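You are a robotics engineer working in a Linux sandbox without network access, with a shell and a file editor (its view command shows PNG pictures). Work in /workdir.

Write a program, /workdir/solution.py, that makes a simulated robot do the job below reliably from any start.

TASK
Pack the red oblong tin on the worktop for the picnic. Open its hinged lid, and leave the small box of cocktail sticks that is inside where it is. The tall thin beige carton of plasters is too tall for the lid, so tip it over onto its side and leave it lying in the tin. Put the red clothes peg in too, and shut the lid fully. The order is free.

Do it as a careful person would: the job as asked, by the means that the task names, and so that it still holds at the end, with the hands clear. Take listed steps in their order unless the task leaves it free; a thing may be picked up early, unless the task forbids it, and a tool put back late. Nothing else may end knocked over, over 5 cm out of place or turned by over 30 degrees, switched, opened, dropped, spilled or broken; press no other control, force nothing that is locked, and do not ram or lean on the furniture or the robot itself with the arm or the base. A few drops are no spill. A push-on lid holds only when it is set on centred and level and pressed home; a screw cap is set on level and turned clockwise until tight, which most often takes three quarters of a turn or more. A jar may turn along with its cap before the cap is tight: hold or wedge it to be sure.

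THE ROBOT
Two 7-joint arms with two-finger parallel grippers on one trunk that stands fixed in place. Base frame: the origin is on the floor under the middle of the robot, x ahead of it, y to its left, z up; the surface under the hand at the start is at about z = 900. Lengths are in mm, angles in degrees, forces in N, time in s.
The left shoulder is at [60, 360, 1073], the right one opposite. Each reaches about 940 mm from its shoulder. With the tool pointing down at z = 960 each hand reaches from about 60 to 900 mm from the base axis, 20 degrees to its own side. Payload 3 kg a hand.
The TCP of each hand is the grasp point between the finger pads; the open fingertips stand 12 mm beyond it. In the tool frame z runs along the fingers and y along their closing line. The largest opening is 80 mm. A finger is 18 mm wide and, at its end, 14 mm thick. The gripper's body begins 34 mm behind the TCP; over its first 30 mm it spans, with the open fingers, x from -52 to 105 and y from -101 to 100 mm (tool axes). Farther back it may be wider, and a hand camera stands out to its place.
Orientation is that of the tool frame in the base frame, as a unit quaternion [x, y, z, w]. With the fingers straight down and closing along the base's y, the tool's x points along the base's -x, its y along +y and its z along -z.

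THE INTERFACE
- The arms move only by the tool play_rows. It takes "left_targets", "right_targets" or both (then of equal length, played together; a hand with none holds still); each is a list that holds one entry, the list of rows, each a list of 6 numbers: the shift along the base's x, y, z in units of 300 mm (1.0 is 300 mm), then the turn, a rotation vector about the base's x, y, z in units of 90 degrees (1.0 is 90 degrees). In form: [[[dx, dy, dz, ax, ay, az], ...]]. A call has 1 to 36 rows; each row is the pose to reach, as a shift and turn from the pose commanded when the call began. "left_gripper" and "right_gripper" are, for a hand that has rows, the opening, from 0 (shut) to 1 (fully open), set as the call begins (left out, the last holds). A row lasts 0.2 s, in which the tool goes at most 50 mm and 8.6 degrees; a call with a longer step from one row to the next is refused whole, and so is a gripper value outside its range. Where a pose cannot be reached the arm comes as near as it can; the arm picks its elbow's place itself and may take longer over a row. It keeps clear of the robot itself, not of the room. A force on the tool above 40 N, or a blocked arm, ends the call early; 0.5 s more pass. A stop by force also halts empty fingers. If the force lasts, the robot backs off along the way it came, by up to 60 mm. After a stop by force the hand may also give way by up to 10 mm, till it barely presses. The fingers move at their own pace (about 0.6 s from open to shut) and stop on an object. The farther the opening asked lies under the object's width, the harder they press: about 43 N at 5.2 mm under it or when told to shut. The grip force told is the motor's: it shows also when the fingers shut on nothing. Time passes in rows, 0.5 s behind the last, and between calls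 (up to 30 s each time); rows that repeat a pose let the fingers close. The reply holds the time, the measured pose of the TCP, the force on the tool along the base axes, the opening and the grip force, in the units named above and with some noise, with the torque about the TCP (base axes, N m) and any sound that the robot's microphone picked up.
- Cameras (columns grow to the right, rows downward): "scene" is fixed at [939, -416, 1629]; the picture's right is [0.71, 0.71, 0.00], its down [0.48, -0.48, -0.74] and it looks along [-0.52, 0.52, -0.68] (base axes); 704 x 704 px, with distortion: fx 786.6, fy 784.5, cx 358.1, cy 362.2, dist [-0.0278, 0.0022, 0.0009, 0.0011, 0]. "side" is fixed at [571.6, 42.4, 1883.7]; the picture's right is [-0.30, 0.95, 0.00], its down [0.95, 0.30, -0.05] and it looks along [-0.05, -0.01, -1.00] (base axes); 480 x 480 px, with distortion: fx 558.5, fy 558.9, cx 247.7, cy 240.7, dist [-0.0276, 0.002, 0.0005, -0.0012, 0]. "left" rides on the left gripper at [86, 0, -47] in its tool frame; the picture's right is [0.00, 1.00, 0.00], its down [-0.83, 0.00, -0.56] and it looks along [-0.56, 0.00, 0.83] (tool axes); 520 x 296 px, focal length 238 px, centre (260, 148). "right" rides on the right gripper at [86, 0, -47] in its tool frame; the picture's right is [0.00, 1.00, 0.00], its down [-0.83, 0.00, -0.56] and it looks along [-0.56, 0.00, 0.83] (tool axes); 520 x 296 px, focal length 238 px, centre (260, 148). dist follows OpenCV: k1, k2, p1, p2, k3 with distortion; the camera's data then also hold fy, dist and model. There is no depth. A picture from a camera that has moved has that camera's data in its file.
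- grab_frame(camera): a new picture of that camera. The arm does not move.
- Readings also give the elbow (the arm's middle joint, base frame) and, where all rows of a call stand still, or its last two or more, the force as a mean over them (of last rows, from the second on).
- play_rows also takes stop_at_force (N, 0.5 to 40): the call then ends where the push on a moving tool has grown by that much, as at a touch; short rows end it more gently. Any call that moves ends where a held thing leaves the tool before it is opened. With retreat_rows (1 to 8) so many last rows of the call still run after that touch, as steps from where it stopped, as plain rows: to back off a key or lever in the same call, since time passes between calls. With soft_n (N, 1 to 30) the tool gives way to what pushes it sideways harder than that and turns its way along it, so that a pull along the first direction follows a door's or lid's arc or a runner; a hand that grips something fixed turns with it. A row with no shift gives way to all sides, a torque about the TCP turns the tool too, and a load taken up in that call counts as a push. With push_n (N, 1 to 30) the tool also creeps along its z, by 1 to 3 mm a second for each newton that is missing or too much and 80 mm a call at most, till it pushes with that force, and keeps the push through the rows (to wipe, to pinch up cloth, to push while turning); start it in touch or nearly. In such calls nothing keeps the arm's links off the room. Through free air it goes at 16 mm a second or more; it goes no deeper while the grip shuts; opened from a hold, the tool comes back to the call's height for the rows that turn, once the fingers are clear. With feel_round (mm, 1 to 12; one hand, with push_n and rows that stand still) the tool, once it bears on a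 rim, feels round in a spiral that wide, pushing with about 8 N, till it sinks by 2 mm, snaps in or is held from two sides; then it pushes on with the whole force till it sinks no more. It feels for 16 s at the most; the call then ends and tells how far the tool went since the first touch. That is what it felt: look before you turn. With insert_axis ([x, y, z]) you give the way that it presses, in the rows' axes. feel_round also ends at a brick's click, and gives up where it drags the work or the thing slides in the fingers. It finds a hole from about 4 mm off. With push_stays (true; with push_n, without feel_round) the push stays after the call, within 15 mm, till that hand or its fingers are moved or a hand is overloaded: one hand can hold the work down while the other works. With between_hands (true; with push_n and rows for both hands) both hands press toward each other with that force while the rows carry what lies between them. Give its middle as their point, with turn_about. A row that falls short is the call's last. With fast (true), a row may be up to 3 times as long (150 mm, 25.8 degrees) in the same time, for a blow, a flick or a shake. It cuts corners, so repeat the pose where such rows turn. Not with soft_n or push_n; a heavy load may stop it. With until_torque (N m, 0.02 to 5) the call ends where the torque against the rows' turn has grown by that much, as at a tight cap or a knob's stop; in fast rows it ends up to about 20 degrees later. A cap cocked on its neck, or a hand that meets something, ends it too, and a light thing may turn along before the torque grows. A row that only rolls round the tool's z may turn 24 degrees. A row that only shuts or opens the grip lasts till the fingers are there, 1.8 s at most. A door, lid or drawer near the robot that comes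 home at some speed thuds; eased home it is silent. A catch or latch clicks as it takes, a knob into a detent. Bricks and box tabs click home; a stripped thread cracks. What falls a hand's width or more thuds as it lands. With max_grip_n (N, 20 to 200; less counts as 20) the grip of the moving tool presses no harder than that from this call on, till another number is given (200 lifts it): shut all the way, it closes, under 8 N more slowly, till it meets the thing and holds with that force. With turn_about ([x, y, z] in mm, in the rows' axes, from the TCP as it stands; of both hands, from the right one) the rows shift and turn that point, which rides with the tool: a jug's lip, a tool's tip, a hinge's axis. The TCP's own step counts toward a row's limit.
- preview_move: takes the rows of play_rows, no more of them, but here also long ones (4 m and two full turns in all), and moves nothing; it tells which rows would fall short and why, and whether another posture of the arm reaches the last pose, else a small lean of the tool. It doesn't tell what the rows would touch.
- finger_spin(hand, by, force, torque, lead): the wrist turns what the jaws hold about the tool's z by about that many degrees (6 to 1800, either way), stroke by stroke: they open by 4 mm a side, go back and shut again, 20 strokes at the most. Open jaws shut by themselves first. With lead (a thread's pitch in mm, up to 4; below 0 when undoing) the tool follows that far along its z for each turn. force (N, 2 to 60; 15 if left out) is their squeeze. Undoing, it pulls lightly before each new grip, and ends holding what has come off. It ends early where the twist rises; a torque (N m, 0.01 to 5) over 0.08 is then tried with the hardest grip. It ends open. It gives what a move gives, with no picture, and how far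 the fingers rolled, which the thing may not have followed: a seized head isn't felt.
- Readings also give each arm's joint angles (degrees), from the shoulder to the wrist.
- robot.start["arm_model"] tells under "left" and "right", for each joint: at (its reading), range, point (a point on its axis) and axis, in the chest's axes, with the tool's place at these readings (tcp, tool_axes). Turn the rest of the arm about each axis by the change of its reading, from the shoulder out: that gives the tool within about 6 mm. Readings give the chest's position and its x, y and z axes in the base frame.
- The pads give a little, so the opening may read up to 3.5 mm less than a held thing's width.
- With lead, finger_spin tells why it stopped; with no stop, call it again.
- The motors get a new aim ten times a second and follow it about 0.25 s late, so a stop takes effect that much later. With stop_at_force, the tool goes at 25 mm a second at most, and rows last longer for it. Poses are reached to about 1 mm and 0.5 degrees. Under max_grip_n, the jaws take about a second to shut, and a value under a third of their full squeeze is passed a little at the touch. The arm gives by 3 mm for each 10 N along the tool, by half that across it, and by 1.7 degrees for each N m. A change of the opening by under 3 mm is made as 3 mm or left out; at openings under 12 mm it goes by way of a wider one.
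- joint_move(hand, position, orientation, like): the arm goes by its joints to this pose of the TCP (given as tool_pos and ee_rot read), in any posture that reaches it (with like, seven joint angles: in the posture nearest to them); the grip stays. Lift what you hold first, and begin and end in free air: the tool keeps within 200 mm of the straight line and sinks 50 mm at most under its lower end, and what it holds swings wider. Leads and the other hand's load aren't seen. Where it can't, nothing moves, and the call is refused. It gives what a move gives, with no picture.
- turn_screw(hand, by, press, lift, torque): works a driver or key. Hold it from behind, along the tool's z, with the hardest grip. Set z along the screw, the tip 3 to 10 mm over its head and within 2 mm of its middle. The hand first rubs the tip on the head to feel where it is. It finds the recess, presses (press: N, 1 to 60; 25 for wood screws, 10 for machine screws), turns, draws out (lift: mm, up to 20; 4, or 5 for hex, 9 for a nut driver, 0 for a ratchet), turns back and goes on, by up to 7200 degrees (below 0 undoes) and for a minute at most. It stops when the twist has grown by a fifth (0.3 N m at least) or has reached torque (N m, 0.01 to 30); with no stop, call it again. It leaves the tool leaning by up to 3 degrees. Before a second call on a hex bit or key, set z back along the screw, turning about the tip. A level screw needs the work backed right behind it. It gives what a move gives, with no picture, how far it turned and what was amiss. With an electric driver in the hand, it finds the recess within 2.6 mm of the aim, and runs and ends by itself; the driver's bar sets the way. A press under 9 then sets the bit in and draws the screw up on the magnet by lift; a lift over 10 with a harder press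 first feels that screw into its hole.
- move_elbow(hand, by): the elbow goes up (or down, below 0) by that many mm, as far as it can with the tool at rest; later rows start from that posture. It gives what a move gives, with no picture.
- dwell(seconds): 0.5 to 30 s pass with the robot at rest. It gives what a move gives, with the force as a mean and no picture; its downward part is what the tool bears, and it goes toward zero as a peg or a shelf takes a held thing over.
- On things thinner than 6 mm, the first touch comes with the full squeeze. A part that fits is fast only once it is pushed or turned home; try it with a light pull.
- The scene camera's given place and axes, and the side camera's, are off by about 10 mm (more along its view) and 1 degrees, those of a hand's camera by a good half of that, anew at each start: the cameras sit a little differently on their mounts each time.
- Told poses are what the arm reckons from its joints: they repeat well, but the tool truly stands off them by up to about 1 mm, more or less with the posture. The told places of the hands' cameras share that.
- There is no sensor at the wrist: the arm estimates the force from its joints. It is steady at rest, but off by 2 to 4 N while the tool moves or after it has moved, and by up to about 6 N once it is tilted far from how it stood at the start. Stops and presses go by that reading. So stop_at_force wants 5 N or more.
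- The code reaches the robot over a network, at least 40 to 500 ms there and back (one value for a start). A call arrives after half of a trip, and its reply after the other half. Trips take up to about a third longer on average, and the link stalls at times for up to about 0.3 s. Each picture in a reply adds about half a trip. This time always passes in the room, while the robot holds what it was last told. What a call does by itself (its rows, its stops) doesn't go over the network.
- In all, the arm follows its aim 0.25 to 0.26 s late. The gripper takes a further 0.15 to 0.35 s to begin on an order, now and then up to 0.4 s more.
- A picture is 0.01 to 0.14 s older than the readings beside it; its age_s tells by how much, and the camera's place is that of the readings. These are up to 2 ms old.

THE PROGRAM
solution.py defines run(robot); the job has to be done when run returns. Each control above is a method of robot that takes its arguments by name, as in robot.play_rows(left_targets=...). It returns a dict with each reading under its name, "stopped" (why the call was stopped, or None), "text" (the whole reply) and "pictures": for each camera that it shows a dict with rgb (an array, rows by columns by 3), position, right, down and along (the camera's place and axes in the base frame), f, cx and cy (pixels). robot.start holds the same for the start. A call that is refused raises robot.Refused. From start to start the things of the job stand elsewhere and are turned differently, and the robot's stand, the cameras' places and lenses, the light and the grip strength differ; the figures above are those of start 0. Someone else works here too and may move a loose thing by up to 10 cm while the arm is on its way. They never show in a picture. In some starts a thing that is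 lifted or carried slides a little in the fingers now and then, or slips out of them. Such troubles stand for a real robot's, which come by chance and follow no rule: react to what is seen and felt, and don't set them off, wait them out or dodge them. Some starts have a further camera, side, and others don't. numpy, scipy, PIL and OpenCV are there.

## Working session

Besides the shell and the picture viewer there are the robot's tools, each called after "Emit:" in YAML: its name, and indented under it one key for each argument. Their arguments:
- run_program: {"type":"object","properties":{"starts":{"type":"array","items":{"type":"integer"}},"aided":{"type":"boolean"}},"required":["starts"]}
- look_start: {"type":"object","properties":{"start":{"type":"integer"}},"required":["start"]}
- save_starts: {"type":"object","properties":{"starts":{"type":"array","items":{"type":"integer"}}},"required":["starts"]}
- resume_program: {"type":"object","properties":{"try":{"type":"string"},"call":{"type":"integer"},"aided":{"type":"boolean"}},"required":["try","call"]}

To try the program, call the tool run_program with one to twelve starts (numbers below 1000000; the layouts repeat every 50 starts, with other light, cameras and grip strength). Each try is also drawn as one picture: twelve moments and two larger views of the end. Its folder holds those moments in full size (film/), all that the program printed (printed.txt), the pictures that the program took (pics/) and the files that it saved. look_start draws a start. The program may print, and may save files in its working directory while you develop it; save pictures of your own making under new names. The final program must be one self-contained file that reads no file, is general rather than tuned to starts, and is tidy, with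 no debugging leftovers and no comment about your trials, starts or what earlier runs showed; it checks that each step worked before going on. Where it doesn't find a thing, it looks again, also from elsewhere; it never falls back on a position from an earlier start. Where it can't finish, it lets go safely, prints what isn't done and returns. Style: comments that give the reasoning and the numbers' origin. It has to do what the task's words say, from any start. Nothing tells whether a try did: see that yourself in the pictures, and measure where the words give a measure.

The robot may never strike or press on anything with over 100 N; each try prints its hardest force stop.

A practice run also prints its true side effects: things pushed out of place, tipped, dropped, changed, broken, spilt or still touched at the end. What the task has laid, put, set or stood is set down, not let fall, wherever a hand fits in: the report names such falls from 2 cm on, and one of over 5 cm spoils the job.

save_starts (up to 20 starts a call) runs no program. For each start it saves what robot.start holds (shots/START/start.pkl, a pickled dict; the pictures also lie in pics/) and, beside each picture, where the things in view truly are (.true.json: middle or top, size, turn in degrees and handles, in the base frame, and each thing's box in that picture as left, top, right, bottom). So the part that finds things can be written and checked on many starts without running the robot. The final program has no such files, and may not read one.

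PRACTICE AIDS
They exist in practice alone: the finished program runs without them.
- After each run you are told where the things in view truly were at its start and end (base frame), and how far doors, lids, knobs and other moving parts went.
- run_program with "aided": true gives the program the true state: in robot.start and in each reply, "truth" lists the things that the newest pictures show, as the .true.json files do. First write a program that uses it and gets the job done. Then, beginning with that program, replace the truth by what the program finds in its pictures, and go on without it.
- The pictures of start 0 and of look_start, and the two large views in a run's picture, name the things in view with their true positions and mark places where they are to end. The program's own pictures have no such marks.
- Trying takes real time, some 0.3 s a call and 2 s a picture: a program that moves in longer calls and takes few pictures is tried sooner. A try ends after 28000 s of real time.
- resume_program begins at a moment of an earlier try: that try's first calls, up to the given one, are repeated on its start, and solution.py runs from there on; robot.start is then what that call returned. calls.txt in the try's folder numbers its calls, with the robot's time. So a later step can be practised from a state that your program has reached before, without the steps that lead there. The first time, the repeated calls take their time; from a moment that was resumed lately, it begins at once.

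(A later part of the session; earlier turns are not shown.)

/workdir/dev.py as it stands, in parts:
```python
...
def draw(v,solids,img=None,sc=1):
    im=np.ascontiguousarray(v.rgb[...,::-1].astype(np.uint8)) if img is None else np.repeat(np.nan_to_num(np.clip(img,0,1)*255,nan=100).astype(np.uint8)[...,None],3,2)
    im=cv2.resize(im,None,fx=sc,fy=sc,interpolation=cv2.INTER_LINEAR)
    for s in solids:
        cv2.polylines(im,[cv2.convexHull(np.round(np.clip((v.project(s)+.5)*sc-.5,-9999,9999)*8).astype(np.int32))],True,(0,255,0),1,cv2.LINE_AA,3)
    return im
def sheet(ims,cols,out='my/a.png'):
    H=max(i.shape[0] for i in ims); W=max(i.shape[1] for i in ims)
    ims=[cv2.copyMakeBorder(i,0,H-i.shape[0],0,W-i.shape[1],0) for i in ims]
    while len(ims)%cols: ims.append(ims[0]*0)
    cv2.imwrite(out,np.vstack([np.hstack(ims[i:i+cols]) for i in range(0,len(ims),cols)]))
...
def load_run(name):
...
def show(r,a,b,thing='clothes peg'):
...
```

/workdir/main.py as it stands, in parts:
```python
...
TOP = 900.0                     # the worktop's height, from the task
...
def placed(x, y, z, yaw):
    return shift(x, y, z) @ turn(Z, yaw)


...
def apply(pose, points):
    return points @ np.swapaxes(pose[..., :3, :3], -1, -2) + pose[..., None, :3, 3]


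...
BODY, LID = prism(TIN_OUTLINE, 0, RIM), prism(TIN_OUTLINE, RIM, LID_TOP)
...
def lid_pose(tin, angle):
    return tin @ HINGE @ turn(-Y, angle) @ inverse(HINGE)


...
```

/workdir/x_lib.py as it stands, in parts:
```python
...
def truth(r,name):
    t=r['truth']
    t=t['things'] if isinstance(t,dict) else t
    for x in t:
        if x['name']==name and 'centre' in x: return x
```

Emit:
run_program:
  starts: [3,5,6,8,10,22,23,39]
  aided: true

```text
start 3: the program ran to its end; ended at 350 s after 151 calls; force stops 0; side effects: clothes peg was dropped, not set down; clothes peg was let fall 24 cm into its place; picture: runs/012_start3/film.png
truly, at the start (base frame, mm): crackers tin lid middle [698.0, -177.0, 985.0], turned to -0.0 degrees (shut 0.0, open 105.0); fabric plasters box middle [741.0, 234.0, 955.0], turned 167.0 degrees; clothes peg middle [786.0, -332.0, 905.0], turned -106.0 degrees; crackers tin middle [698.0, -178.0, 940.0], turned 157.0 degrees; clothes peg jaw middle [778.0, -329.0, 905.0], turned to -0.0 degrees (shut 0.0, open 17.0); egg middle [874.0, -348.0, 931.0], turned 0.0 degrees; egg middle [874.0, -400.0, 931.0], turned 0.0 degrees
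truly, at the end (base frame, mm): crackers tin lid middle [701.0, -169.0, 985.0], turned to -0.0 degrees (shut 0.0, open 105.0); fabric plasters box middle [712.0, -173.0, 939.0], turned 97.0 degrees; crackers tin top [701.0, -169.0, 904.0], turned 157.0 degrees; clothes peg middle [668.0, -168.0, 909.0], turned -131.0 degrees; crackers tin middle [701.0, -169.0, 940.0], turned 157.0 degrees
truly, parts that move: crackers tin lid turns from 0 (shut) to 105 (open) degrees: -0 at the start, -0 to 104.6 on the way, -0 at the end; clothes peg jaw turns from 0 (shut) to 17 (open) degrees: -0 at the start, -0 to -0 on the way, -0 at the end; linen top drawer slides from 0 (shut) to 380 (open) mm: 0 at the start, 0 to 0 on the way, 0 at the end; baking drawer slides from 0 (shut) to 380 (open) mm: 0 at the start, 0 to 0 on the way, 0 at the end; milk frother button slides from 0 (shut) to 3 (open) mm: -0 at the start, -0 to -0 on the way, -0 at the end; coffee mill drawer slides from 0 (shut) to 75 (open) mm: -0 at the start, -0 to -0 on the way, -0 at the end; egg boiler switch turns from 0 (shut) to 30 (open) degrees: -0 at the start, -0 to -0 on the way, -0 at the end; egg boiler lid turns from 0 (shut) to 92 (open) degrees: -0 at the start, -0 to -0 on the way, -0 at the end
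Looking again: the right hand didn't get where it was sent.

start 5: the program ran to its end; ended at 981 s after 326 calls; force stops 0; side effects: none; picture: runs/012_start5/film.png
truly, at the start (base frame, mm): crackers tin lid middle [589.0, 23.0, 985.0], turned to -0.0 degrees (shut 0.0, open 105.0); fabric plasters box middle [711.0, 309.0, 955.0], turned 14.0 degrees; clothes peg middle [600.0, -167.0, 905.0], turned 140.0 degrees; crackers tin middle [590.0, 23.0, 940.0], turned -81.0 degrees; clothes peg jaw middle [606.0, -161.0, 905.0], turned to -0.0 degrees (shut 0.0, open 17.0)
truly, at the end (base frame, mm): crackers tin lid middle [633.0, 28.0, 1045.0], turned to 71.5 degrees (shut 0.0, open 105.0); fabric plasters box middle [679.0, 279.0, 935.0], turned -158.0 degrees; crackers tin top [587.0, 21.0, 904.0], turned -81.0 degrees; clothes peg middle [600.0, -167.0, 905.0], turned 140.0 degrees; crackers tin middle [587.0, 21.0, 940.0], turned -81.0 degrees; clothes peg jaw middle [606.0, -161.0, 905.0], turned to -0.0 degrees (shut 0.0, open 17.0); orange half middle [860.0, -20.0, 929.0], turned 0.0 degrees; orange half middle [860.0, 60.0, 929.0], turned 0.0 degrees; fruit board middle [860.0, 20.0, 905.0], turned 0.0 degrees; juice glass middle [840.0, -170.0, 945.0], turned 0.0 degrees; milk jug middle [840.0, 252.0, 955.0], turned 130.0 degrees; linen top drawer middle [710.0, -1.0, 770.0], slid to 0.0 (shut 0.0, open 380.0)
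truly, parts that move: crackers tin lid turns from 0 (shut) to 105 (open) degrees: -0 at the start, -0 to 71.6 on the way, 71.5 at the end; clothes peg jaw turns from 0 (shut) to 17 (open) degrees: -0 at the start, -0 to -0 on the way, -0 at the end; coffee mill crank turns from 0 (shut) to 360 (open) degrees: 0 at the start, 0 to 0 on the way, 0 at the end; coffee mill drawer slides from 0 (shut) to 75 (open) mm: -0 at the start, -0 to -0 on the way, -0 at the end; egg boiler switch turns from 0 (shut) to 30 (open) degrees: -0 at the start, -0 to -0 on the way, -0 at the end; baking drawer slides from 0 (shut) to 380 (open) mm: 0 at the start, 0 to 0 on the way, 0 at the end; linen top drawer slides from 0 (shut) to 380 (open) mm: 0 at the start, 0 to 0 on the way, 0 at the end; milk frother button slides from 0 (shut) to 3 (open) mm: -0 at the start, -0 to -0 on the way, -0 at the end
Looking again: the left hand didn't get where it was sent.
Looking again: the tin isn't where it was.
Looking again: the tin isn't where it was.
Looking again: the tin isn't where it was.
Looking again: the tin isn't where it was.
Looking again: the tin isn't where it was.
Looking again: the tin isn't where it was.
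Looking again: the tin isn't where it was.
Looking again: the tin isn't where it was.
Looking again: the tin isn't where it was.
Looking again: the tin isn't where it was.
Looking again: the tin isn't where it was.
Not done: too much went wrong

start 6: the program ran to its end; ended at 894 s after 329 calls; force stops 0; side effects: none; picture: runs/012_start6/film.png
truly, at the start (base frame, mm): crackers tin lid middle [707.0, 174.0, 985.0], turned to -0.0 degrees (shut 0.0, open 105.0); fabric plasters box middle [670.0, 381.0, 955.0], turned 44.0 degrees; clothes peg middle [710.0, -153.0, 905.0], turned -157.0 degrees; crackers tin middle [707.0, 175.0, 940.0], turned 6.0 degrees; clothes peg jaw middle [707.0, -145.0, 905.0], turned to -0.0 degrees (shut 0.0, open 17.0)
truly, at the end (base frame, mm): crackers tin lid middle [704.0, 219.0, 1045.0], turned to 72.5 degrees (shut 0.0, open 105.0); fabric plasters box middle [635.0, 0.0, 935.0], turned -158.0 degrees; clothes peg middle [727.0, -156.0, 905.0], turned 0.0 degrees; crackers tin middle [709.0, 171.0, 940.0], turned 6.0 degrees; cocktail sticks box middle [772.0, 178.0, 916.0], turned 96.0 degrees; milk jug middle [890.0, 302.0, 955.0], turned 130.0 degrees; orange half middle [910.0, 110.0, 929.0], turned 0.0 degrees; fruit board middle [910.0, 70.0, 905.0], turned 0.0 degrees; orange half middle [910.0, 30.0, 929.0], turned 0.0 degrees; teaspoon middle [900.0, 400.0, 904.0], turned 10.0 degrees; yellow mug middle [876.0, 508.0, 948.0], turned 150.0 degrees; linen top drawer middle [760.0, 49.0, 770.0], slid to 0.0 (shut 0.0, open 380.0)
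truly, parts that move: crackers tin lid turns from 0 (shut) to 105 (open) degrees: -0 at the start, -0 to 72.5 on the way, 72.5 at the end; clothes peg jaw turns from 0 (shut) to 17 (open) degrees: -0 at the start, -0 to -0 on the way, -0 at the end; linen top drawer slides from 0 (shut) to 380 (open) mm: 0 at the start, 0 to 0 on the way, 0 at the end; egg boiler switch turns from 0 (shut) to 30 (open) degrees: -0 at the start, -0 to -0 on the way, -0 at the end; baking drawer slides from 0 (shut) to 380 (open) mm: 0 at the start, 0 to 0 on the way, 0 at the end; milk frother button slides from 0 (shut) to 3 (open) mm: -0 at the start, -0 to -0 on the way, -0 at the end; coffee mill drawer slides from 0 (shut) to 75 (open) mm: -0 at the start, -0 to -0 on the way, -0 at the end; tub drawer slides from 0 (shut) to 380 (open) mm: 0 at the start, 0 to 0 on the way, 0 at the end
Looking again: the left hand didn't get where it was sent.
Looking again: the carton isn't in the fingers as it should be.
Looking again: the tin isn't where it was.
Looking again: the tin isn't where it was.
Looking again: the tin isn't to be seen.
Looking again: the tin isn't to be seen.
Looking again: the tin isn't to be seen.
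Looking again: the tin isn't to be seen.
Looking again: the tin isn't to be seen.
Looking again: the tin isn't to be seen.
Looking again: the tin isn't to be seen.
Looking again: the tin isn't to be seen.
Not done: too much went wrong

start 8: the program ran to its end; ended at 422 s after 170 calls; force stops 0; side effects: none; picture: runs/012_start8/film.png
truly, at the start (base frame, mm): crackers tin lid middle [627.0, 70.0, 985.0], turned to -0.0 degrees (shut 0.0, open 105.0); fabric plasters box middle [675.0, 474.0, 955.0], turned -83.0 degrees; clothes peg middle [728.0, -306.0, 905.0], turned 88.0 degrees; crackers tin middle [628.0, 70.0, 940.0], turned -56.0 degrees
truly, at the end (base frame, mm): crackers tin lid middle [622.0, 64.0, 985.0], turned to -0.0 degrees (shut 0.0, open 105.0); fabric plasters box middle [609.0, 86.0, 939.0], turned -103.0 degrees; clothes peg middle [619.0, 35.0, 909.0], turned -141.0 degrees; crackers tin middle [622.0, 65.0, 940.0], turned -55.0 degrees
truly, parts that move: crackers tin lid turns from 0 (shut) to 105 (open) degrees: -0 at the start, -0 to 105 on the way, -0 at the end; coffee mill crank turns from 0 (shut) to 360 (open) degrees: 0 at the start, 0 to 0 on the way, 0 at the end; coffee mill drawer slides from 0 (shut) to 75 (open) mm: -0 at the start, -0 to -0 on the way, -0 at the end; clothes peg jaw turns from 0 (shut) to 17 (open) degrees: -0 at the start, -0 to 0.4 on the way, -0 at the end; egg boiler switch turns from 0 (shut) to 30 (open) degrees: -0 at the start, -0 to -0 on the way, -0 at the end; milk frother button slides from 0 (shut) to 3 (open) mm: -0 at the start, -0 to -0 on the way, -0 at the end; linen top drawer slides from 0 (shut) to 380 (open) mm: 0 at the start, 0 to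 0 on the way, 0 at the end; egg boiler lid turns from 0 (shut) to 92 (open) degrees: -0 at the start, -0 to -0 on the way, -0 at the end
Looking again: the peg isn't in the fingers as it should be.

start 10: the program ran to its end; ended at 152 s after 58 calls; force stops 0; side effects: none; picture: runs/012_start10/film.png
truly, at the start (base frame, mm): crackers tin lid middle [683.0, -53.0, 985.0], turned to -0.0 degrees (shut 0.0, open 105.0); fabric plasters box middle [573.0, 234.0, 955.0], turned -129.0 degrees; clothes peg middle [543.0, -160.0, 905.0], turned 142.0 degrees; crackers tin middle [682.0, -53.0, 940.0], turned 105.0 degrees; clothes peg jaw middle [549.0, -153.0, 905.0], turned to -0.0 degrees (shut 0.0, open 17.0)
truly, at the end (base frame, mm): crackers tin lid middle [683.0, -53.0, 985.0], turned to -0.0 degrees (shut 0.0, open 105.0); fabric plasters box middle [629.0, 120.0, 935.0], turned -112.0 degrees; clothes peg middle [578.0, -199.0, 905.0], turned 92.0 degrees; crackers tin middle [682.0, -53.0, 940.0], turned 105.0 degrees; clothes peg jaw middle [587.0, -200.0, 905.0], turned to -0.0 degrees (shut 0.0, open 17.0); egg middle [824.0, -298.0, 931.0], turned 0.0 degrees; juice glass middle [840.0, -170.0, 945.0], turned 0.0 degrees; egg middle [824.0, -350.0, 931.0], turned 0.0 degrees; egg middle [876.0, -298.0, 931.0], turned 0.0 degrees; egg tray middle [850.0, -350.0, 921.0], turned -90.0 degrees; egg middle [824.0, -402.0, 931.0], turned 0.0 degrees; linen top drawer middle [710.0, -1.0, 770.0], slid to 0.0 (shut 0.0, open 380.0); egg middle [876.0, -350.0, 931.0], turned 0.0 degrees; orange half middle [860.0, -20.0, 929.0], turned 0.0 degrees; fruit board middle [860.0, 20.0, 905.0], turned 0.0 degrees; tub drawer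 middle [710.0, -501.0, 770.0], slid to 0.0 (shut 0.0, open 380.0)
truly, parts that move: crackers tin lid turns from 0 (shut) to 105 (open) degrees: -0 at the start, -0 to -0 on the way, -0 at the end; clothes peg jaw turns from 0 (shut) to 17 (open) degrees: -0 at the start, -0 to -0 on the way, -0 at the end; coffee mill drawer slides from 0 (shut) to 75 (open) mm: -0 at the start, -0 to -0 on the way, -0 at the end; egg boiler switch turns from 0 (shut) to 30 (open) degrees: -0 at the start, -0 to -0 on the way, -0 at the end; linen top drawer slides from 0 (shut) to 380 (open) mm: 0 at the start, 0 to 0 on the way, 0 at the end; baking drawer slides from 0 (shut) to 380 (open) mm: 0 at the start, 0 to 0 on the way, 0 at the end; tub drawer slides from 0 (shut) to 380 (open) mm: 0 at the start, 0 to 0 on the way, 0 at the end
Not done: neither hand reaches the lid's tab

start 22: the program ran to its end; ended at 1256 s after 463 calls; force stops 0; side effects: none; picture: runs/012_start22/film.png
truly, at the start (base frame, mm): crackers tin lid middle [653.0, -21.0, 985.0], turned to -0.0 degrees (shut 0.0, open 105.0); fabric plasters box middle [628.0, 132.0, 955.0], turned 111.0 degrees; clothes peg middle [753.0, -444.0, 905.0], turned 115.0 degrees; crackers tin middle [653.0, -20.0, 940.0], turned -32.0 degrees
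truly, at the end (base frame, mm): crackers tin lid middle [649.0, -24.0, 985.0], turned to -0.0 degrees (shut 0.0, open 105.0); fabric plasters box middle [630.0, -11.0, 939.0], turned 85.0 degrees; crackers tin top [649.0, -23.0, 904.0], turned -31.0 degrees; clothes peg middle [656.0, -48.0, 906.0], turned -121.0 degrees; crackers tin middle [649.0, -23.0, 940.0], turned -31.0 degrees
truly, parts that move: crackers tin lid turns from 0 (shut) to 105 (open) degrees: -0 at the start, -0 to 105 on the way, -0 at the end; coffee mill crank turns from 0 (shut) to 360 (open) degrees: 0 at the start, 0 to 0 on the way, 0 at the end; clothes peg jaw turns from 0 (shut) to 17 (open) degrees: -0 at the start, -0 to -0 on the way, -0 at the end; citrus press lever turns from -75 (shut) to 0 (open) degrees: -75 at the start, -75 to -75 on the way, -75 at the end; egg boiler switch turns from 0 (shut) to 30 (open) degrees: -0 at the start, -0 to -0 on the way, -0 at the end; linen top drawer slides from 0 (shut) to 380 (open) mm: 0 at the start, 0 to 0 on the way, 0 at the end; coffee mill drawer slides from 0 (shut) to 75 (open) mm: -0 at the start, -0 to -0 on the way, -0 at the end; linen second drawer slides from 0 (shut) to 380 (open) mm: 0 at the start, 0 to 0 on the way, 0 at the end
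Looking again: the tab isn't between the fingers.
Looking again: the peg isn't in the fingers as it should be.
Looking again: the left hand didn't get where it was sent.
Looking again: the left hand didn't get where it was sent.

start 23: the program ran to its end; ended at 310 s after 138 calls; force stops 0; side effects: none; picture: runs/012_start23/film.png
truly, at the start (base frame, mm): crackers tin lid middle [673.0, 103.0, 985.0], turned to -0.0 degrees (shut 0.0, open 105.0); fabric plasters box middle [529.0, 367.0, 955.0], turned 76.0 degrees; clothes peg middle [717.0, -250.0, 905.0], turned 42.0 degrees; crackers tin middle [673.0, 104.0, 940.0], turned 35.0 degrees
truly, at the end (base frame, mm): crackers tin lid middle [678.0, 99.0, 985.0], turned to -0.0 degrees (shut 0.0, open 105.0); fabric plasters box middle [698.0, 114.0, 939.0], turned 8.0 degrees; clothes peg middle [682.0, 83.0, 909.0], turned -54.0 degrees; crackers tin middle [678.0, 100.0, 940.0], turned 35.0 degrees
truly, parts that move: crackers tin lid turns from 0 (shut) to 105 (open) degrees: -0 at the start, -0 to 102.7 on the way, -0 at the end; coffee mill crank turns from 0 (shut) to 360 (open) degrees: 0 at the start, 0 to 0 on the way, 0 at the end; linen top drawer slides from 0 (shut) to 380 (open) mm: 0 at the start, 0 to 0 on the way, 0 at the end; coffee mill drawer slides from 0 (shut) to 75 (open) mm: -0 at the start, -0 to -0 on the way, -0 at the end; clothes peg jaw turns from 0 (shut) to 17 (open) degrees: -0 at the start, -0 to -0 on the way, -0 at the end; egg boiler switch turns from 0 (shut) to 30 (open) degrees: -0 at the start, -0 to -0 on the way, -0 at the end; baking drawer slides from 0 (shut) to 380 (open) mm: 0 at the start, 0 to 0 on the way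, 0 at the end; egg boiler lid turns from 0 (shut) to 92 (open) degrees: -0 at the start, -0 to -0 on the way, -0 at the end

start 39: the program ran to its end; ended at 357 s after 158 calls; force stops 0; side effects: none; picture: runs/012_start39/film.png
truly, at the start (base frame, mm): crackers tin lid middle [637.0, -118.0, 985.0], turned to -0.0 degrees (shut 0.0, open 105.0); fabric plasters box middle [642.0, 415.0, 955.0], turned -124.0 degrees; clothes peg middle [737.0, -251.0, 905.0], turned -52.0 degrees; crackers tin middle [637.0, -119.0, 940.0], turned 172.0 degrees
truly, at the end (base frame, mm): crackers tin lid middle [638.0, -109.0, 985.0], turned to -0.0 degrees (shut 0.0, open 105.0); fabric plasters box middle [661.0, -114.0, 939.0], turned 115.0 degrees; crackers tin top [638.0, -110.0, 904.0], turned 173.0 degrees; clothes peg middle [618.0, -102.0, 909.0], turned 86.0 degrees; crackers tin middle [638.0, -110.0, 940.0], turned 173.0 degrees
truly, parts that move: crackers tin lid turns from 0 (shut) to 105 (open) degrees: -0 at the start, -0 to 103.5 on the way, -0 at the end; coffee mill crank turns from 0 (shut) to 360 (open) degrees: 0 at the start, 0 to 0 on the way, 0 at the end; coffee mill drawer slides from 0 (shut) to 75 (open) mm: -0 at the start, -0 to -0 on the way, -0 at the end; clothes peg jaw turns from 0 (shut) to 17 (open) degrees: -0 at the start, -0 to -0 on the way, -0 at the end; egg boiler switch turns from 0 (shut) to 30 (open) degrees: -0 at the start, -0 to -0 on the way, -0 at the end; milk frother button slides from 0 (shut) to 3 (open) mm: -0 at the start, -0 to -0 on the way, -0 at the end; citrus press lever turns from -75 (shut) to 0 (open) degrees: -75 at the start, -75 to -75 on the way, -75 at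 the end
```

```bash
cd /workdir && for s in 3 10; do echo == $s; cut -c1-200 runs/012_start$s/log.txt; done; echo == 5; head -32 runs/012_start5/log.txt | cut -c1-200
```

```text
== 3
   33 v7 tin (697.3 -177.9 900.0|-113.5 p-0.0) 0.00 0.70
   33 v7 lettering [0.02 0.26]
   33 v7 carton (741.2 234.0 955.0|166.6 p-0.0)h110 0.71
   33 v7 peg (782.0 -330.1 905.5|-106.6 p-0.0)h11 0.76
   68 v7 move carton left (725.0 0.0 935.0|-45.0 p-90.0) 10.00 (696.7 28.3 955.0|-45.0 p-75.0)
   71 v8 carton (741.9 234.3 955.0|167.1 p-0.0)h110 0.85 (741.8 234.3 955.0|167.1 p-0.0)h110 0.85
   78 v9 width 24.20 25
   79 v10 width 24.20 25
   92 v11 width 24.20 25
   93 v11 put short 0.52 None
   99 v12 carton (724.8 0.5 935.0|-44.7 p-0.0)h70 0.80 (702.7 22.4 935.0|135.3 p-0.0)h70 0.55
  110 v12 move peg right (725.0 -360.0 905.5|45.0 p-0.0) 60.00 (725.0 -360.0 913.5|-45.0 p0.0)
  116 v13 peg (782.5 -330.4 905.5|-106.6 p-0.0)h11 0.75 (782.3 -330.4 905.5|-106.6 p-0.0)h11 0.75
  122 v14 width 71.60 72
  124 v15 width 71.60 72
  135 v16 width 71.60 72
  135 v16 call 57 STOP {}
  136 v16 put short 2.33 STOP
  143 v17 peg (724.5 -360.0 905.5|45.0 p-0.0)h11 0.66 (724.7 -359.9 905.5|45.0 p-0.0)h11 0.66
  143 v17 lid right 0.00 0.00
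  149 v18 tin (696.8 -178.4 900.0|66.8 p-0.0) 0.00 0.67
  164 v18 lid short 0.51 27.90 None
  168 v18 lid right -10.00 0.00
  169 v19 tin (697.8 -174.4 900.0|67.1 p-0.0) 70.40 0.40
  179 v19 push short 0.82 None
  183 v20 tin (698.3 -174.4 900.0|67.1 p-0.0) 103.40 0.69
  183 v20 inside sticks (636.7 -147.6 916.5|65.6 p-0.0)h25 0.52 (0.6 67.1 16.5|-1.5 p-0.0)
  183 v20 move peg right (689.5 -148.9 939.3|-112.9 p31.0) 0 (696.6 -132.0 963.1|-112.9 p-9.0)
  199 v21 peg (725.2 -360.5 905.5|45.4 p-0.0)h11 0.74 (725.2 -360.5 905.5|45.4 p-0.0)h11 0.74
  206 v22 width 10.20 10
  207 v23 width 10.20 10
  211 v23 call 95 STOP {'heard': 'thud'}
  215 v23 MISHAP the right hand didn't get where it was sent
  246 v31 tin (699.0 -174.2 900.0|66.9 p-0.0) 103.70 0.56
  269 v32 tin (699.5 -174.2 900.0|67.2 p-0.0) 103.40 0.67
  269 v32 inside carton (628.2 -169.0 916.5|67.4 p-0.0)h25 0.12 (-22.8 67.8 16.5|0.2 p-0.0)
  269 v32 inside peg (670.8 -175.3 909.5|-131.4 p-0.0)h11 0.69 (-12.2 26.1 9.5|161.4 p-0.0)
  269 v32 carton (724.7 -0.1 935.0|135.3 p-0.0)h70 0.68
  283 v32 move carton right (710.6 -178.8 939.0|67.2 p-0.0) 14.00 (724.6 -145.6 959.0|-112.8 p-10.0)
  288 v33 carton (724.5 -0.6 935.0|135.3 p-0.0)h70 0.72 (700.7 23.0 935.0|135.3 p-0.0)h70 0.58
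  295 v34 width 24.20 25
  296 v35 width 24.20 25
  302 v36 width 24.20 25
  302 v36 tin (698.5 -174.2 900.0|67.5 p-0.0) 94.40 0.67
  306 v36 put short 1.12 None
  316 v37 tin (698.5 -174.2 900.0|66.9 p-0.0) 104.00 0.70
  316 v37 inside carton (709.3 -177.6 939.0|67.0 p-0.0)h70 0.89 (1.1 -11.2 39.0|0.1 p-0.0)
  316 v37 lid right -10.00 0.00
  318 v38 tin (699.0 -172.7 900.0|66.9 p-0.0) 104.60 0.48
  331 v38 call 144  {'heard': 'click'}
  336 v38 lid short 4.18 27.90 None
  343 v38 call 148 STOP {}
  345 v38 gape 1.05 [-2.70 0.60 1.40] STOP
  350 v38 cpu 67.59
== 10
   39 v7 tin (681.5 -53.2 900.0|-165.5 p-0.0) 0.00 0.57
   39 v7 lettering [0.04 None]
   39 v7 carton (572.2 234.3 955.0|50.9 p-0.0)h110 0.63
   39 v7 peg (546.1 -155.9 905.5|142.5 p-0.0)h11 0.59
   39 v7 move carton right (628.0 120.0 935.0|128.6 p90.0) 10.00 (591.0 135.3 955.0|-22.5 p-75.0)
   77 v8 carton (572.9 233.0 955.0|50.4 p-0.0)h110 0.68 (572.8 232.8 955.0|50.4 p-0.0)h110 0.68
   86 v9 width 24.40 25
   88 v10 width 24.40 25
   98 v11 width 24.40 25
  100 v11 put short 1.17 None
  106 v12 carton (628.8 119.5 935.0|157.2 p-0.0)h70 0.81 (629.0 119.7 935.0|157.5 p-0.0)h70 0.81
  117 v12 move peg left (583.0 -200.0 905.5|90.0 p-0.0) 10.50 (583.0 -206.0 913.5|90.0 p-0.0)
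  123 v13 peg (546.3 -155.7 905.5|142.5 p-0.0)h11 0.68 (546.3 -155.6 905.5|142.5 p-0.0)h11 0.69
  132 v14 width 12.50 12
  135 v15 width 12.50 12
  142 v16 width 12.20 12
  145 v16 put short 1.05 None
  151 v17 peg (583.2 -199.5 905.5|91.6 p-0.0)h11 0.67 (583.2 -199.5 905.5|91.6 p-0.0)h11 0.67
  151 v17 cpu 38.34
== 5
   34 v7 tin (589.7 22.2 900.0|-171.8 p-0.0) 0.00 0.62
   34 v7 lettering [None 0.03]
   34 v7 carton (711.7 309.1 955.0|14.2 p-0.0)h110 0.61
   34 v7 peg (603.0 -165.0 905.5|140.1 p-0.0)h11 0.70
   70 v7 move carton left (679.0 280.0 935.0|83.6 p90.0) 10.00 (663.7 317.0 955.0|112.5 p15.0)
   74 v7 call 25  {'left hand out of reach, approached as far as the arm can': 'row 2 (row 2: joint 6 at its end (1 is at the shoulder); short by 7.0 mm and 1.0 degrees)'}
   76 v7 call 26  {'left hand out of reach, approached as far as the arm can': 'row 1 (row 1: joint 6 at its end (1 is at the shoulder); short by 27.0 mm and 4.0 degrees)'}
   76 v7 MISHAP the left hand didn't get where it was sent
  114 v15 tin (589.4 22.5 900.0|-171.8 p-0.0) 0.00 0.62
  114 v15 lettering [None 0.03]
  114 v15 carton (711.7 309.1 955.0|14.2 p-0.0)h110 0.55
  114 v15 peg (602.9 -164.8 905.5|140.1 p-0.0)h11 0.70
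  149 v15 move carton left (679.0 280.0 935.0|83.6 p90.0) 10.00 (663.7 317.0 955.0|112.5 p15.0)
  156 v16 carton (711.4 308.9 955.0|13.8 p-0.0)h110 0.68 (711.4 308.8 955.0|13.8 p-0.0)h110 0.68
  162 v17 width 24.20 25
  164 v18 width 24.20 25
  175 v19 width 24.20 25
  177 v19 put short 0.76 None
  183 v20 carton (678.5 278.2 935.0|112.0 p-0.0)h70 0.67 (678.5 278.2 935.0|112.0 p-0.0)h70 0.67
  183 v20 lid left -10.00 0.00
  189 v21 tin (592.4 22.0 900.0|-171.5 p-0.0) 0.00 0.53
  203 v21 lid short 0.67 27.80 None
  208 v21 lid left 0.00 0.00
  209 v22 tin (587.4 19.5 900.0|-171.2 p-0.0) 71.00 0.34
  209 v22 MISHAP the tin isn't where it was
  248 v30 tin (586.4 20.2 900.0|-171.6 p-0.0) 70.95 0.45
  248 v30 carton (679.0 279.1 935.0|112.2 p-0.0)h70 0.72
  248 v30 peg (603.5 -165.2 905.5|140.1 p-0.0)h11 0.71
  283 v30 lid left 0.00 0.00
  288 v31 tin (587.9 20.2 900.0|-171.3 p-0.0) 70.95 0.33
  288 v31 MISHAP the tin isn't where it was
  326 v39 tin (586.4 20.7 900.0|-171.6 p-0.0) 70.95 0.45
```

```bash
cd /workdir && for s in 6 22 8; do echo == $s; grep -v "width\|put short" runs/012_start$s/log.txt | cut -c1-190 | awk '/MISHAP|call|PREVIEW|move|lid|gape|inside/ || (/ tin / && NR<60)' | head -48; done; python3 -c "
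from dev import *
show('012_start3',90,95)
V,C=load_run('012_start3'); print(C[94][2]['text'][:400]); r=np.array(C[94][1]['right_targets'][0]); print((r[:,:3]*300+C[92][2]['right_tool_pos']).round()[[0,-1]]) if 'right_tool_pos' in C[92][2] else 0"
```

```text
== 6
   36 v7 tin (706.5 175.2 900.0|96.2 p-0.0) 0.00 0.63
   72 v7 move carton left (635.0 -320.0 935.0|106.1 p90.0) 5.00 (606.7 -291.7 955.0|135.0 p30.0)
   86 v10 call 32 STOP {}
   88 v11 call 34 STOP {}
   98 v11 MISHAP the left hand didn't get where it was sent
  136 v19 tin (706.5 175.5 900.0|96.0 p-0.0) 0.00 0.62
  171 v19 move carton left (635.0 -320.0 935.0|106.1 p90.0) 5.00 (606.7 -291.7 955.0|135.0 p30.0)
  185 v22 call 68 STOP {}
  196 v23 MISHAP the carton isn't in the fingers as it should be
  231 v31 tin (706.3 175.2 900.0|95.8 p-0.0) 0.00 0.62
  231 v31 move carton right (635.0 0.0 935.0|-96.4 p90.0) 5.00 (650.3 -37.0 955.0|112.5 p-60.0)
  293 v36 move peg right (725.0 -160.0 905.5|0.0 p-0.0) 5.50 (703.0 -160.0 913.5|0.0 p-0.0)
  334 v41 lid left -10.00 0.00
  339 v42 tin (708.8 175.7 900.0|-83.6 p-0.0) 0.00 0.49
  354 v42 lid short 0.83 27.80 None
  359 v42 lid left -10.00 0.00
  360 v43 tin (707.8 170.2 900.0|-82.4 p-0.0) 71.00 0.31
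  360 v43 MISHAP the tin isn't where it was
  397 v51 tin (709.3 171.8 900.0|-82.7 p-0.0) 71.85 0.40
  427 v51 lid left -10.00 0.00
  430 v52 tin (710.8 170.8 900.0|-83.0 p-0.0) 72.15 0.31
  430 v52 MISHAP the tin isn't where it was
  468 v60 tin (709.3 171.8 900.0|-82.8 p-0.0) 71.85 0.39
  468 v60 MISHAP the tin isn't to be seen
  525 v68 tin (709.3 171.5 900.0|-83.4 p-0.0) 72.30 0.36
  525 v68 MISHAP the tin isn't to be seen
  586 v76 tin (709.5 171.3 900.0|-82.8 p-0.0) 71.85 0.38
  586 v76 MISHAP the tin isn't to be seen
  644 v84 tin (709.0 171.8 900.0|-83.4 p-0.0) 72.15 0.36
  644 v84 MISHAP the tin isn't to be seen
  706 v92 tin (709.5 172.0 900.0|-83.1 p-0.0) 71.70 0.39
  706 v92 MISHAP the tin isn't to be seen
  765 v100 tin (709.3 172.0 900.0|-83.1 p-0.0) 71.85 0.38
  765 v100 MISHAP the tin isn't to be seen
  834 v108 tin (709.3 171.8 900.0|-82.8 p-0.0) 71.40 0.37
  834 v108 MISHAP the tin isn't to be seen
  894 v116 tin (709.3 171.8 900.0|-83.0 p-0.0) 71.85 0.39
  894 v116 MISHAP the tin isn't to be seen
== 22
   43 v7 tin (652.3 -20.5 900.0|-122.1 p-0.0) 0.00 0.56
   43 v7 move carton right (626.0 160.0 935.0|128.6 p90.0) 10.00 (589.0 175.3 955.0|-22.5 p-75.0)
  110 v12 move peg right (671.0 -240.0 905.5|157.5 p-0.0) 33.50 (676.5 -242.3 915.9|157.5 p20.0)
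  166 v17 move peg left (671.0 280.0 905.5|-45.0 p-0.0) 6.50 (666.8 284.2 915.9|135.0 p-20.0)
  212 v22 move peg left (671.0 280.0 905.5|-45.0 p-0.0) 10.50 (655.4 295.6 915.9|135.0 p-20.0)
  240 v27 move peg left (671.0 280.0 905.5|-45.0 p-0.0) 10.50 (655.4 295.6 915.9|135.0 p-20.0)
  257 v31 call 105 STOP {}
  267 v32 move peg left (671.0 280.0 905.5|-45.0 p-0.0) 10.50 (655.4 295.6 915.9|135.0 p-20.0)
  296 v37 lid left -10.00 180.00
  303 v38 tin (651.8 -21.0 900.0|58.8 p-0.0) 0.00 0.44
  317 v38 MISHAP the tab isn't between the fingers
  363 v46 tin (652.1 -20.7 900.0|-122.0 p-0.0) 0.00 0.57
  399 v46 move carton left (581.0 200.0 935.0|135.0 p-0.0) 4.50 (568.3 212.7 955.0|135.0 p-0.0)
  428 v51 move peg left (626.0 320.0 905.5|-45.0 p-0.0) 6.50 (621.8 324.2 915.9|135.0 p-20.0)
  462 v56 lid left -10.00 0.00
  470 v57 tin (652.1 -17.7 900.0|-121.7 p-0.0) 0.00 0.52
  488 v57 lid short 0.50 27.80 None
  493 v57 lid left -10.00 0.00
  495 v58 tin (647.6 -21.2 900.0|-122.0 p-0.0) 71.60 0.37
  510 v59 tin (649.6 -23.7 900.0|-121.7 p-0.0) 101.00 0.70
  510 v59 inside sticks (703.5 -57.3 916.5|58.8 p-0.0)h25 0.81 (0.3 63.6 16.5|-179.5 p-0.0)
  510 v59 move peg left (654.4 -50.2 928.7|-121.7 p34.0) 0 (663.4 -35.6 953.4|-121.6 p-6.0)
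  557 v61 MISHAP the peg isn't in the fingers as it should be
  600 v69 tin (648.8 -23.4 900.0|-121.8 p-0.0) 104.00 0.50
  625 v70 tin (649.3 -22.4 900.0|-121.5 p-0.0) 102.50 0.63
  625 v70 inside carton (646.5 43.5 939.0|147.9 p-0.0)h70 0.22 (-54.7 -36.9 39.0|-90.6 p-0.0)
  625 v70 inside peg (549.6 -29.9 909.5|117.0 p-0.0)h11 0.12 (58.5 -81.1 9.5|-121.5 p-0.0)
  654 v70 move peg left (716.0 240.0 905.5|-45.0 p-0.0) 5.50 (700.4 255.6 913.5|135.0 p0.0)
  678 v74 call 257 STOP {}
  687 v75 move peg left (671.0 280.0 905.5|-45.0 p-0.0) 19.50 (666.8 284.2 913.5|135.0 p0.0)
  737 v80 move peg left (671.0 280.0 905.5|-45.0 p-0.0) 15.50 (666.8 284.2 915.9|135.0 p-20.0)
  792 v85 move peg left (581.0 -160.0 905.5|22.5 p-0.0) 1.50 (575.5 -162.3 913.5|-157.5 p0.0)
  836 v90 move peg left (654.2 -48.9 927.3|-121.5 p31.0) 0 (663.8 -33.2 951.0|-121.5 p-0.0)
  878 v94 call 332 STOP {}
  894 v95 inside peg (655.2 -48.7 909.5|59.2 p-0.0)h11 0.70 (18.4 18.3 9.5|-179.0 p-0.0)
  894 v95 move carton left (671.0 -200.0 935.0|-45.0 p-0.0) 9.50 (658.3 -187.3 955.0|-45.0 p-10.0)
  926 v98 call 348 STOP {}
  927 v98 MISHAP the left hand didn't get where it was sent
  988 v107 inside carton (645.2 44.6 939.0|148.2 p-0.0)h70 0.22 (-54.6 -38.3 39.0|-90.5 p-0.0)
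  988 v107 move carton right (626.0 240.0 935.0|180.0 p-0.0) 14.50 (608.0 240.0 955.0|-0.0 p-20.0)
 1039 v112 move carton left (629.1 -9.4 939.0|58.6 p-0.0) 0.00 (629.1 -9.4 959.0|-121.4 p0.0)
 1058 v115 call 397 STOP {}
 1061 v116 call 399 STOP {}
 1074 v116 MISHAP the left hand didn't get where it was sent
 1140 v125 inside carton (648.7 42.5 939.0|147.6 p-0.0)h70 0.19 (-54.7 -35.0 39.0|-90.7 p-0.0)
 1152 v125 move carton left (629.4 -9.8 939.0|-121.7 p-0.0) 0.00 (629.4 -9.8 959.0|-121.7 p-0.0)
 1206 v130 inside carton (626.9 -10.0 939.0|60.3 p-0.0)h70 0.77 (0.4 -26.1 39.0|-178.1 p-0.0)
 1206 v130 lid left 30.00 0.00
== 8
   37 v7 tin (628.5 71.0 900.0|-146.2 p-0.0) 0.00 0.61
   73 v7 move carton left (636.0 280.0 935.0|61.1 p90.0) 0.00 (636.0 320.0 955.0|90.0 p45.0)
  110 v12 move peg right (681.0 -120.0 905.5|90.0 p-0.0) 33.50 (681.0 -126.0 915.9|-90.0 p20.0)
  146 v17 lid left -10.00 0.00
  152 v18 tin (631.0 71.0 900.0|-145.4 p-0.0) 0.00 0.47
  168 v18 lid short 0.94 27.90 None
  173 v18 lid left 0.00 0.00
  174 v19 tin (627.0 68.5 900.0|-145.1 p-0.0) 73.10 0.38
  188 v20 tin (626.5 68.5 900.0|-145.4 p-0.0) 104.00 0.69
  188 v20 inside sticks (662.7 16.0 916.5|34.8 p-0.0)h25 0.75 (0.1 63.8 16.5|-179.8 p-0.0)
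  192 v20 move peg right (620.3 42.4 927.3|-145.4 p31.0) 0 (635.4 52.8 951.0|-145.4 p-0.0)
  214 v22 MISHAP the peg isn't in the fingers as it should be
  250 v30 tin (626.6 67.8 900.0|-145.2 p-0.0) 103.70 0.52
  274 v31 tin (626.6 68.3 900.0|-145.2 p-0.0) 104.30 0.67
  274 v31 inside carton (567.9 81.1 959.0|89.6 p-0.0)h110 0.22 (41.0 -44.0 59.0|-125.2 p-0.0)
  274 v31 inside peg (622.8 155.7 909.5|11.4 p-0.0)h11 0.09 (-46.7 -73.9 9.5|156.6 p-0.0)
  287 v31 move peg right (620.5 42.1 927.3|-145.2 p31.0) 0 (635.6 52.6 951.0|-145.2 p-0.0)
  313 v35 tin (628.6 67.3 900.0|-144.9 p-0.0) 98.30 0.55
  330 v36 tin (627.1 67.3 900.0|-145.2 p-0.0) 103.70 0.69
  330 v36 inside peg (620.9 41.4 909.5|-140.5 p-0.0)h11 0.67 (19.9 17.8 9.5|4.7 p-0.0)
  336 v36 move carton left (613.4 87.0 939.0|-145.2 p-0.0) 0.00 (613.4 87.0 959.0|-145.2 p-0.0)
  361 v40 tin (626.1 67.8 900.0|-145.2 p-0.0) 100.70 0.59
  376 v41 tin (626.6 67.3 900.0|-145.2 p-0.0) 103.10 0.66
  376 v41 inside carton (612.1 89.9 939.0|35.1 p-0.0)h70 0.87 (-1.0 -26.8 39.0|-179.7 p-0.0)
  376 v41 lid left 0.00 0.00
  386 v42 tin (625.6 68.3 900.0|-145.5 p-0.0) 105.50 0.46
  400 v42 call 163  {'heard': 'click'}
  406 v42 lid short 2.53 27.90 None
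  413 v42 call 167 STOP {}
  415 v42 gape 0.80 [-0.70 0.70 1.50] STOP
012_start3
  90 r 8 max_ 0.0 t 205.6 [705.3, -380.3, 916.2] F [-0.1, 0.5, 0.4] w 10.2  
  91 look v22 [([722.0, -357.0, 906.0], 45.0, 1)]
  92 r 5 stop t 207.3 [705.7, -380.0, 936.8] F [0.6, 1.4, 0.8] w 10.2  
  93 look v23 [([723.0, -357.0, 926.0], 45.0, 1)]
  94 r 11 t 210.8 [705.9, -380.0, 1187.0] F [1.0, -0.1, -0.4] w 10.2  
  95 r 20 t 215.4 [702.0, -273.5, 1186.6] F [0.1, -1.7, 0.1] w 0.0 row 20 (right hand): the held thing left the tool thud
time_s: 215.4
left_tool_pos: [419.6, 499.5, 1250.2]
left_ee_rot: [0.38, 0.925, 0.002, 0.001]
left_contact_force: [-0.7, -3.8, 3.0]
left_wrist_torque: [0.31, 0.06, -0.17]
left_width: 80.0
left_grip_force: 0.0
left_joint angles: [-31.7, -30.9, 7.7, 122.4, 3.9, 88.0, -69.8]
left_elbow: [-12.9, 302.1, 1386.0]
right_tool_pos: [702.0, -273.5, 1186.6]
right_ee_rot: [0.168, 0.972, 0.128, 0.107]
right_cont
```

```bash
cd /workdir && python3 -c "
from dev import *
c='fabric plasters box'
show('012_start6',29,38,c); show('012_start6',65,73,c)
show('012_start22',344,349,c); show('012_start22',394,402,c)
" | cut -c1-200
```

```text
012_start6
  29 look v9 [([670.0, 381.0, 955.0], 43.0, 0)]
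  30 l 5 stop t 86.5 [655.3, 366.7, 1014.5] F [0.0, -1.6, 2.1] w 24.4  
  31 look v10 [([671.0, 381.0, 975.0], 43.0, 0)]
  32 l 4 t 88.1 [655.4, 366.2, 1088.4] F [-0.4, 0.8, 2.1] w 12.2 row 4 (left hand): the held thing left the tool;  
  33 look v11 [([663.0, 361.0, 955.0], 47.0, 1)]
  34 l 20 stop t 91.9 [655.4, 366.3, 1024.2] F [-0.7, -0.8, 3.0] w 0.0 row 15 (left hand): the force on the tool changed 
  35 l 8 max_ 0.125 t 94.5 [655.4, 366.3, 1024.2] F [-1.0, -1.3, 2.9] w 9.9  
  36 l 15 stop t 98.1 [611.0, 324.9, 1059.6] F [-0.6, -0.2, 2.2] w 9.9  
  37 l 1 t 99.0 [611.5, 324.6, 1074.4] F [-1.3, -1.1, 0.8] w 9.9  
  38 l 20 1.0 t 103.7 [596.8, 192.1, 1156.5] F [0.0, 0.8, 1.2] w 80.0  
012_start6
  65 look v21 [([664.0, 360.0, 955.0], 47.0, 0)]
  66 l 5 stop t 185.4 [649.3, 344.6, 1015.4] F [-0.4, -0.2, 2.0] w 24.4  
  67 look v22 [([665.0, 360.0, 976.0], 47.0, 1)]
  68 l 4 t 187.0 [648.8, 344.8, 1096.0] F [-0.7, -1.0, 2.0] w 19.1 row 4 (left hand): the held thing left the tool;  
  69 l 20 t 191.6 [620.3, -98.9, 1100.0] F [-0.6, -0.6, 0.4] w 0.0  
  70 l 8 t 193.8 [605.6, -292.0, 1098.9] F [-1.4, 0.1, -1.0] w 0.0  
  71 l 6 t 195.7 [607.1, -292.5, 975.7] F [-1.0, 0.6, -1.4] w 0.0  
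  72 look v23 [([635.0, 318.0, 955.0], 54.0, 0)]
  73 l 3 t 197.1 [607.4, -292.1, 1075.8] F [-1.6, -0.3, -1.7] w 0.0  
012_start22
  344 look v97 [([583.0, 199.0, 935.0], -135.0, 90)]
  345 l 4 stop t 923.6 [593.8, 186.2, 975.1] F [-0.8, 0.1, -2.9] w 24.4  
  346 look v98 [([582.0, 199.0, 954.0], -124.0, 90)]
  347 l 5 t 926.4 [593.8, 186.9, 1099.4] F [-1.5, 0.9, -1.9] w 19.4  
  348 l 20 t 927.2 [593.6, 186.5, 1099.5] F [-1.2, -0.9, -0.5] w 1.8 row 1 (left hand): the held thing left the tool;  
  349 l 15 1.0 t 931.2 [590.0, 119.5, 1199.5] F [-0.4, 2.3, -1.6] w 79.6  
012_start22
  394 look v114 [([626.0, 240.0, 935.0], 91.0, 90)]
  395 l 5 stop t 1058.2 [625.2, 239.0, 975.3] F [0.2, 1.8, -2.2] w 24.0  
  396 look v115 [([624.0, 240.0, 935.0], 110.0, 90)]
  397 l 6 t 1061.0 [625.2, 238.8, 1073.8] F [0.9, 1.1, -2.3] w 10.6 row 5 (left hand): the held thing left the tool;  
  398 look v116 [([626.0, 245.0, 935.0], -89.0, 90)]
  399 l 20 stop t 1066.7 [624.4, 238.8, 982.1] F [1.2, 1.4, 2.0] w 0.0 row 20 (left hand): the force on the tool changed 
  400 l 8 max_ 0.125 t 1069.7 [624.4, 238.8, 982.2] F [0.8, 1.6, 1.5] w 10.0  
  401 l 14 stop t 1073.5 [624.7, 238.9, 1052.6] F [0.2, 1.5, -0.8] w 10.0  
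  402 l 1 t 1074.6 [624.6, 238.9, 1074.5] F [-0.2, 0.8, -1.7] w 10.0  
```

```bash
cd /workdir && grep lettering runs/012*/log.txt | cut -c9-; python3 - <<'E'
from dev import *
ims=[]
for r,ks in (('012_start6',(43,44,47,49)),('012_start5',(22,26))):
    V,C=load_run(r)
    for k in ks:
        v=V[k]; t=[x.truth['crackers tin'] for x in V[k:] if 'crackers tin' in x.truth][0]
        tin=placed(*t['centre'][:2],TOP,t['yaw']-90)
        ims.append(draw(v,[apply(tin,BODY),apply(lid_pose(tin,72),LID)]))
sheet(ims,2)
E
```

```text
_start10/log.txt:   39 v7 lettering [0.04 None]
_start22/log.txt:   43 v7 lettering [0.18 0.26]
_start22/log.txt:  363 v46 lettering [0.18 0.03]
_start23/log.txt:   36 v7 lettering [0.02 0.30]
_start3/log.txt:   33 v7 lettering [0.02 0.26]
_start39/log.txt:   37 v7 lettering [0.02 0.20]
_start5/log.txt:   34 v7 lettering [None 0.03]
_start5/log.txt:  114 v15 lettering [None 0.03]
_start6/log.txt:   36 v7 lettering [0.02 0.25]
_start6/log.txt:  136 v19 lettering [0.02 0.24]
_start6/log.txt:  231 v31 lettering [0.02 0.25]
_start8/log.txt:   37 v7 lettering [0.16 0.03]
```

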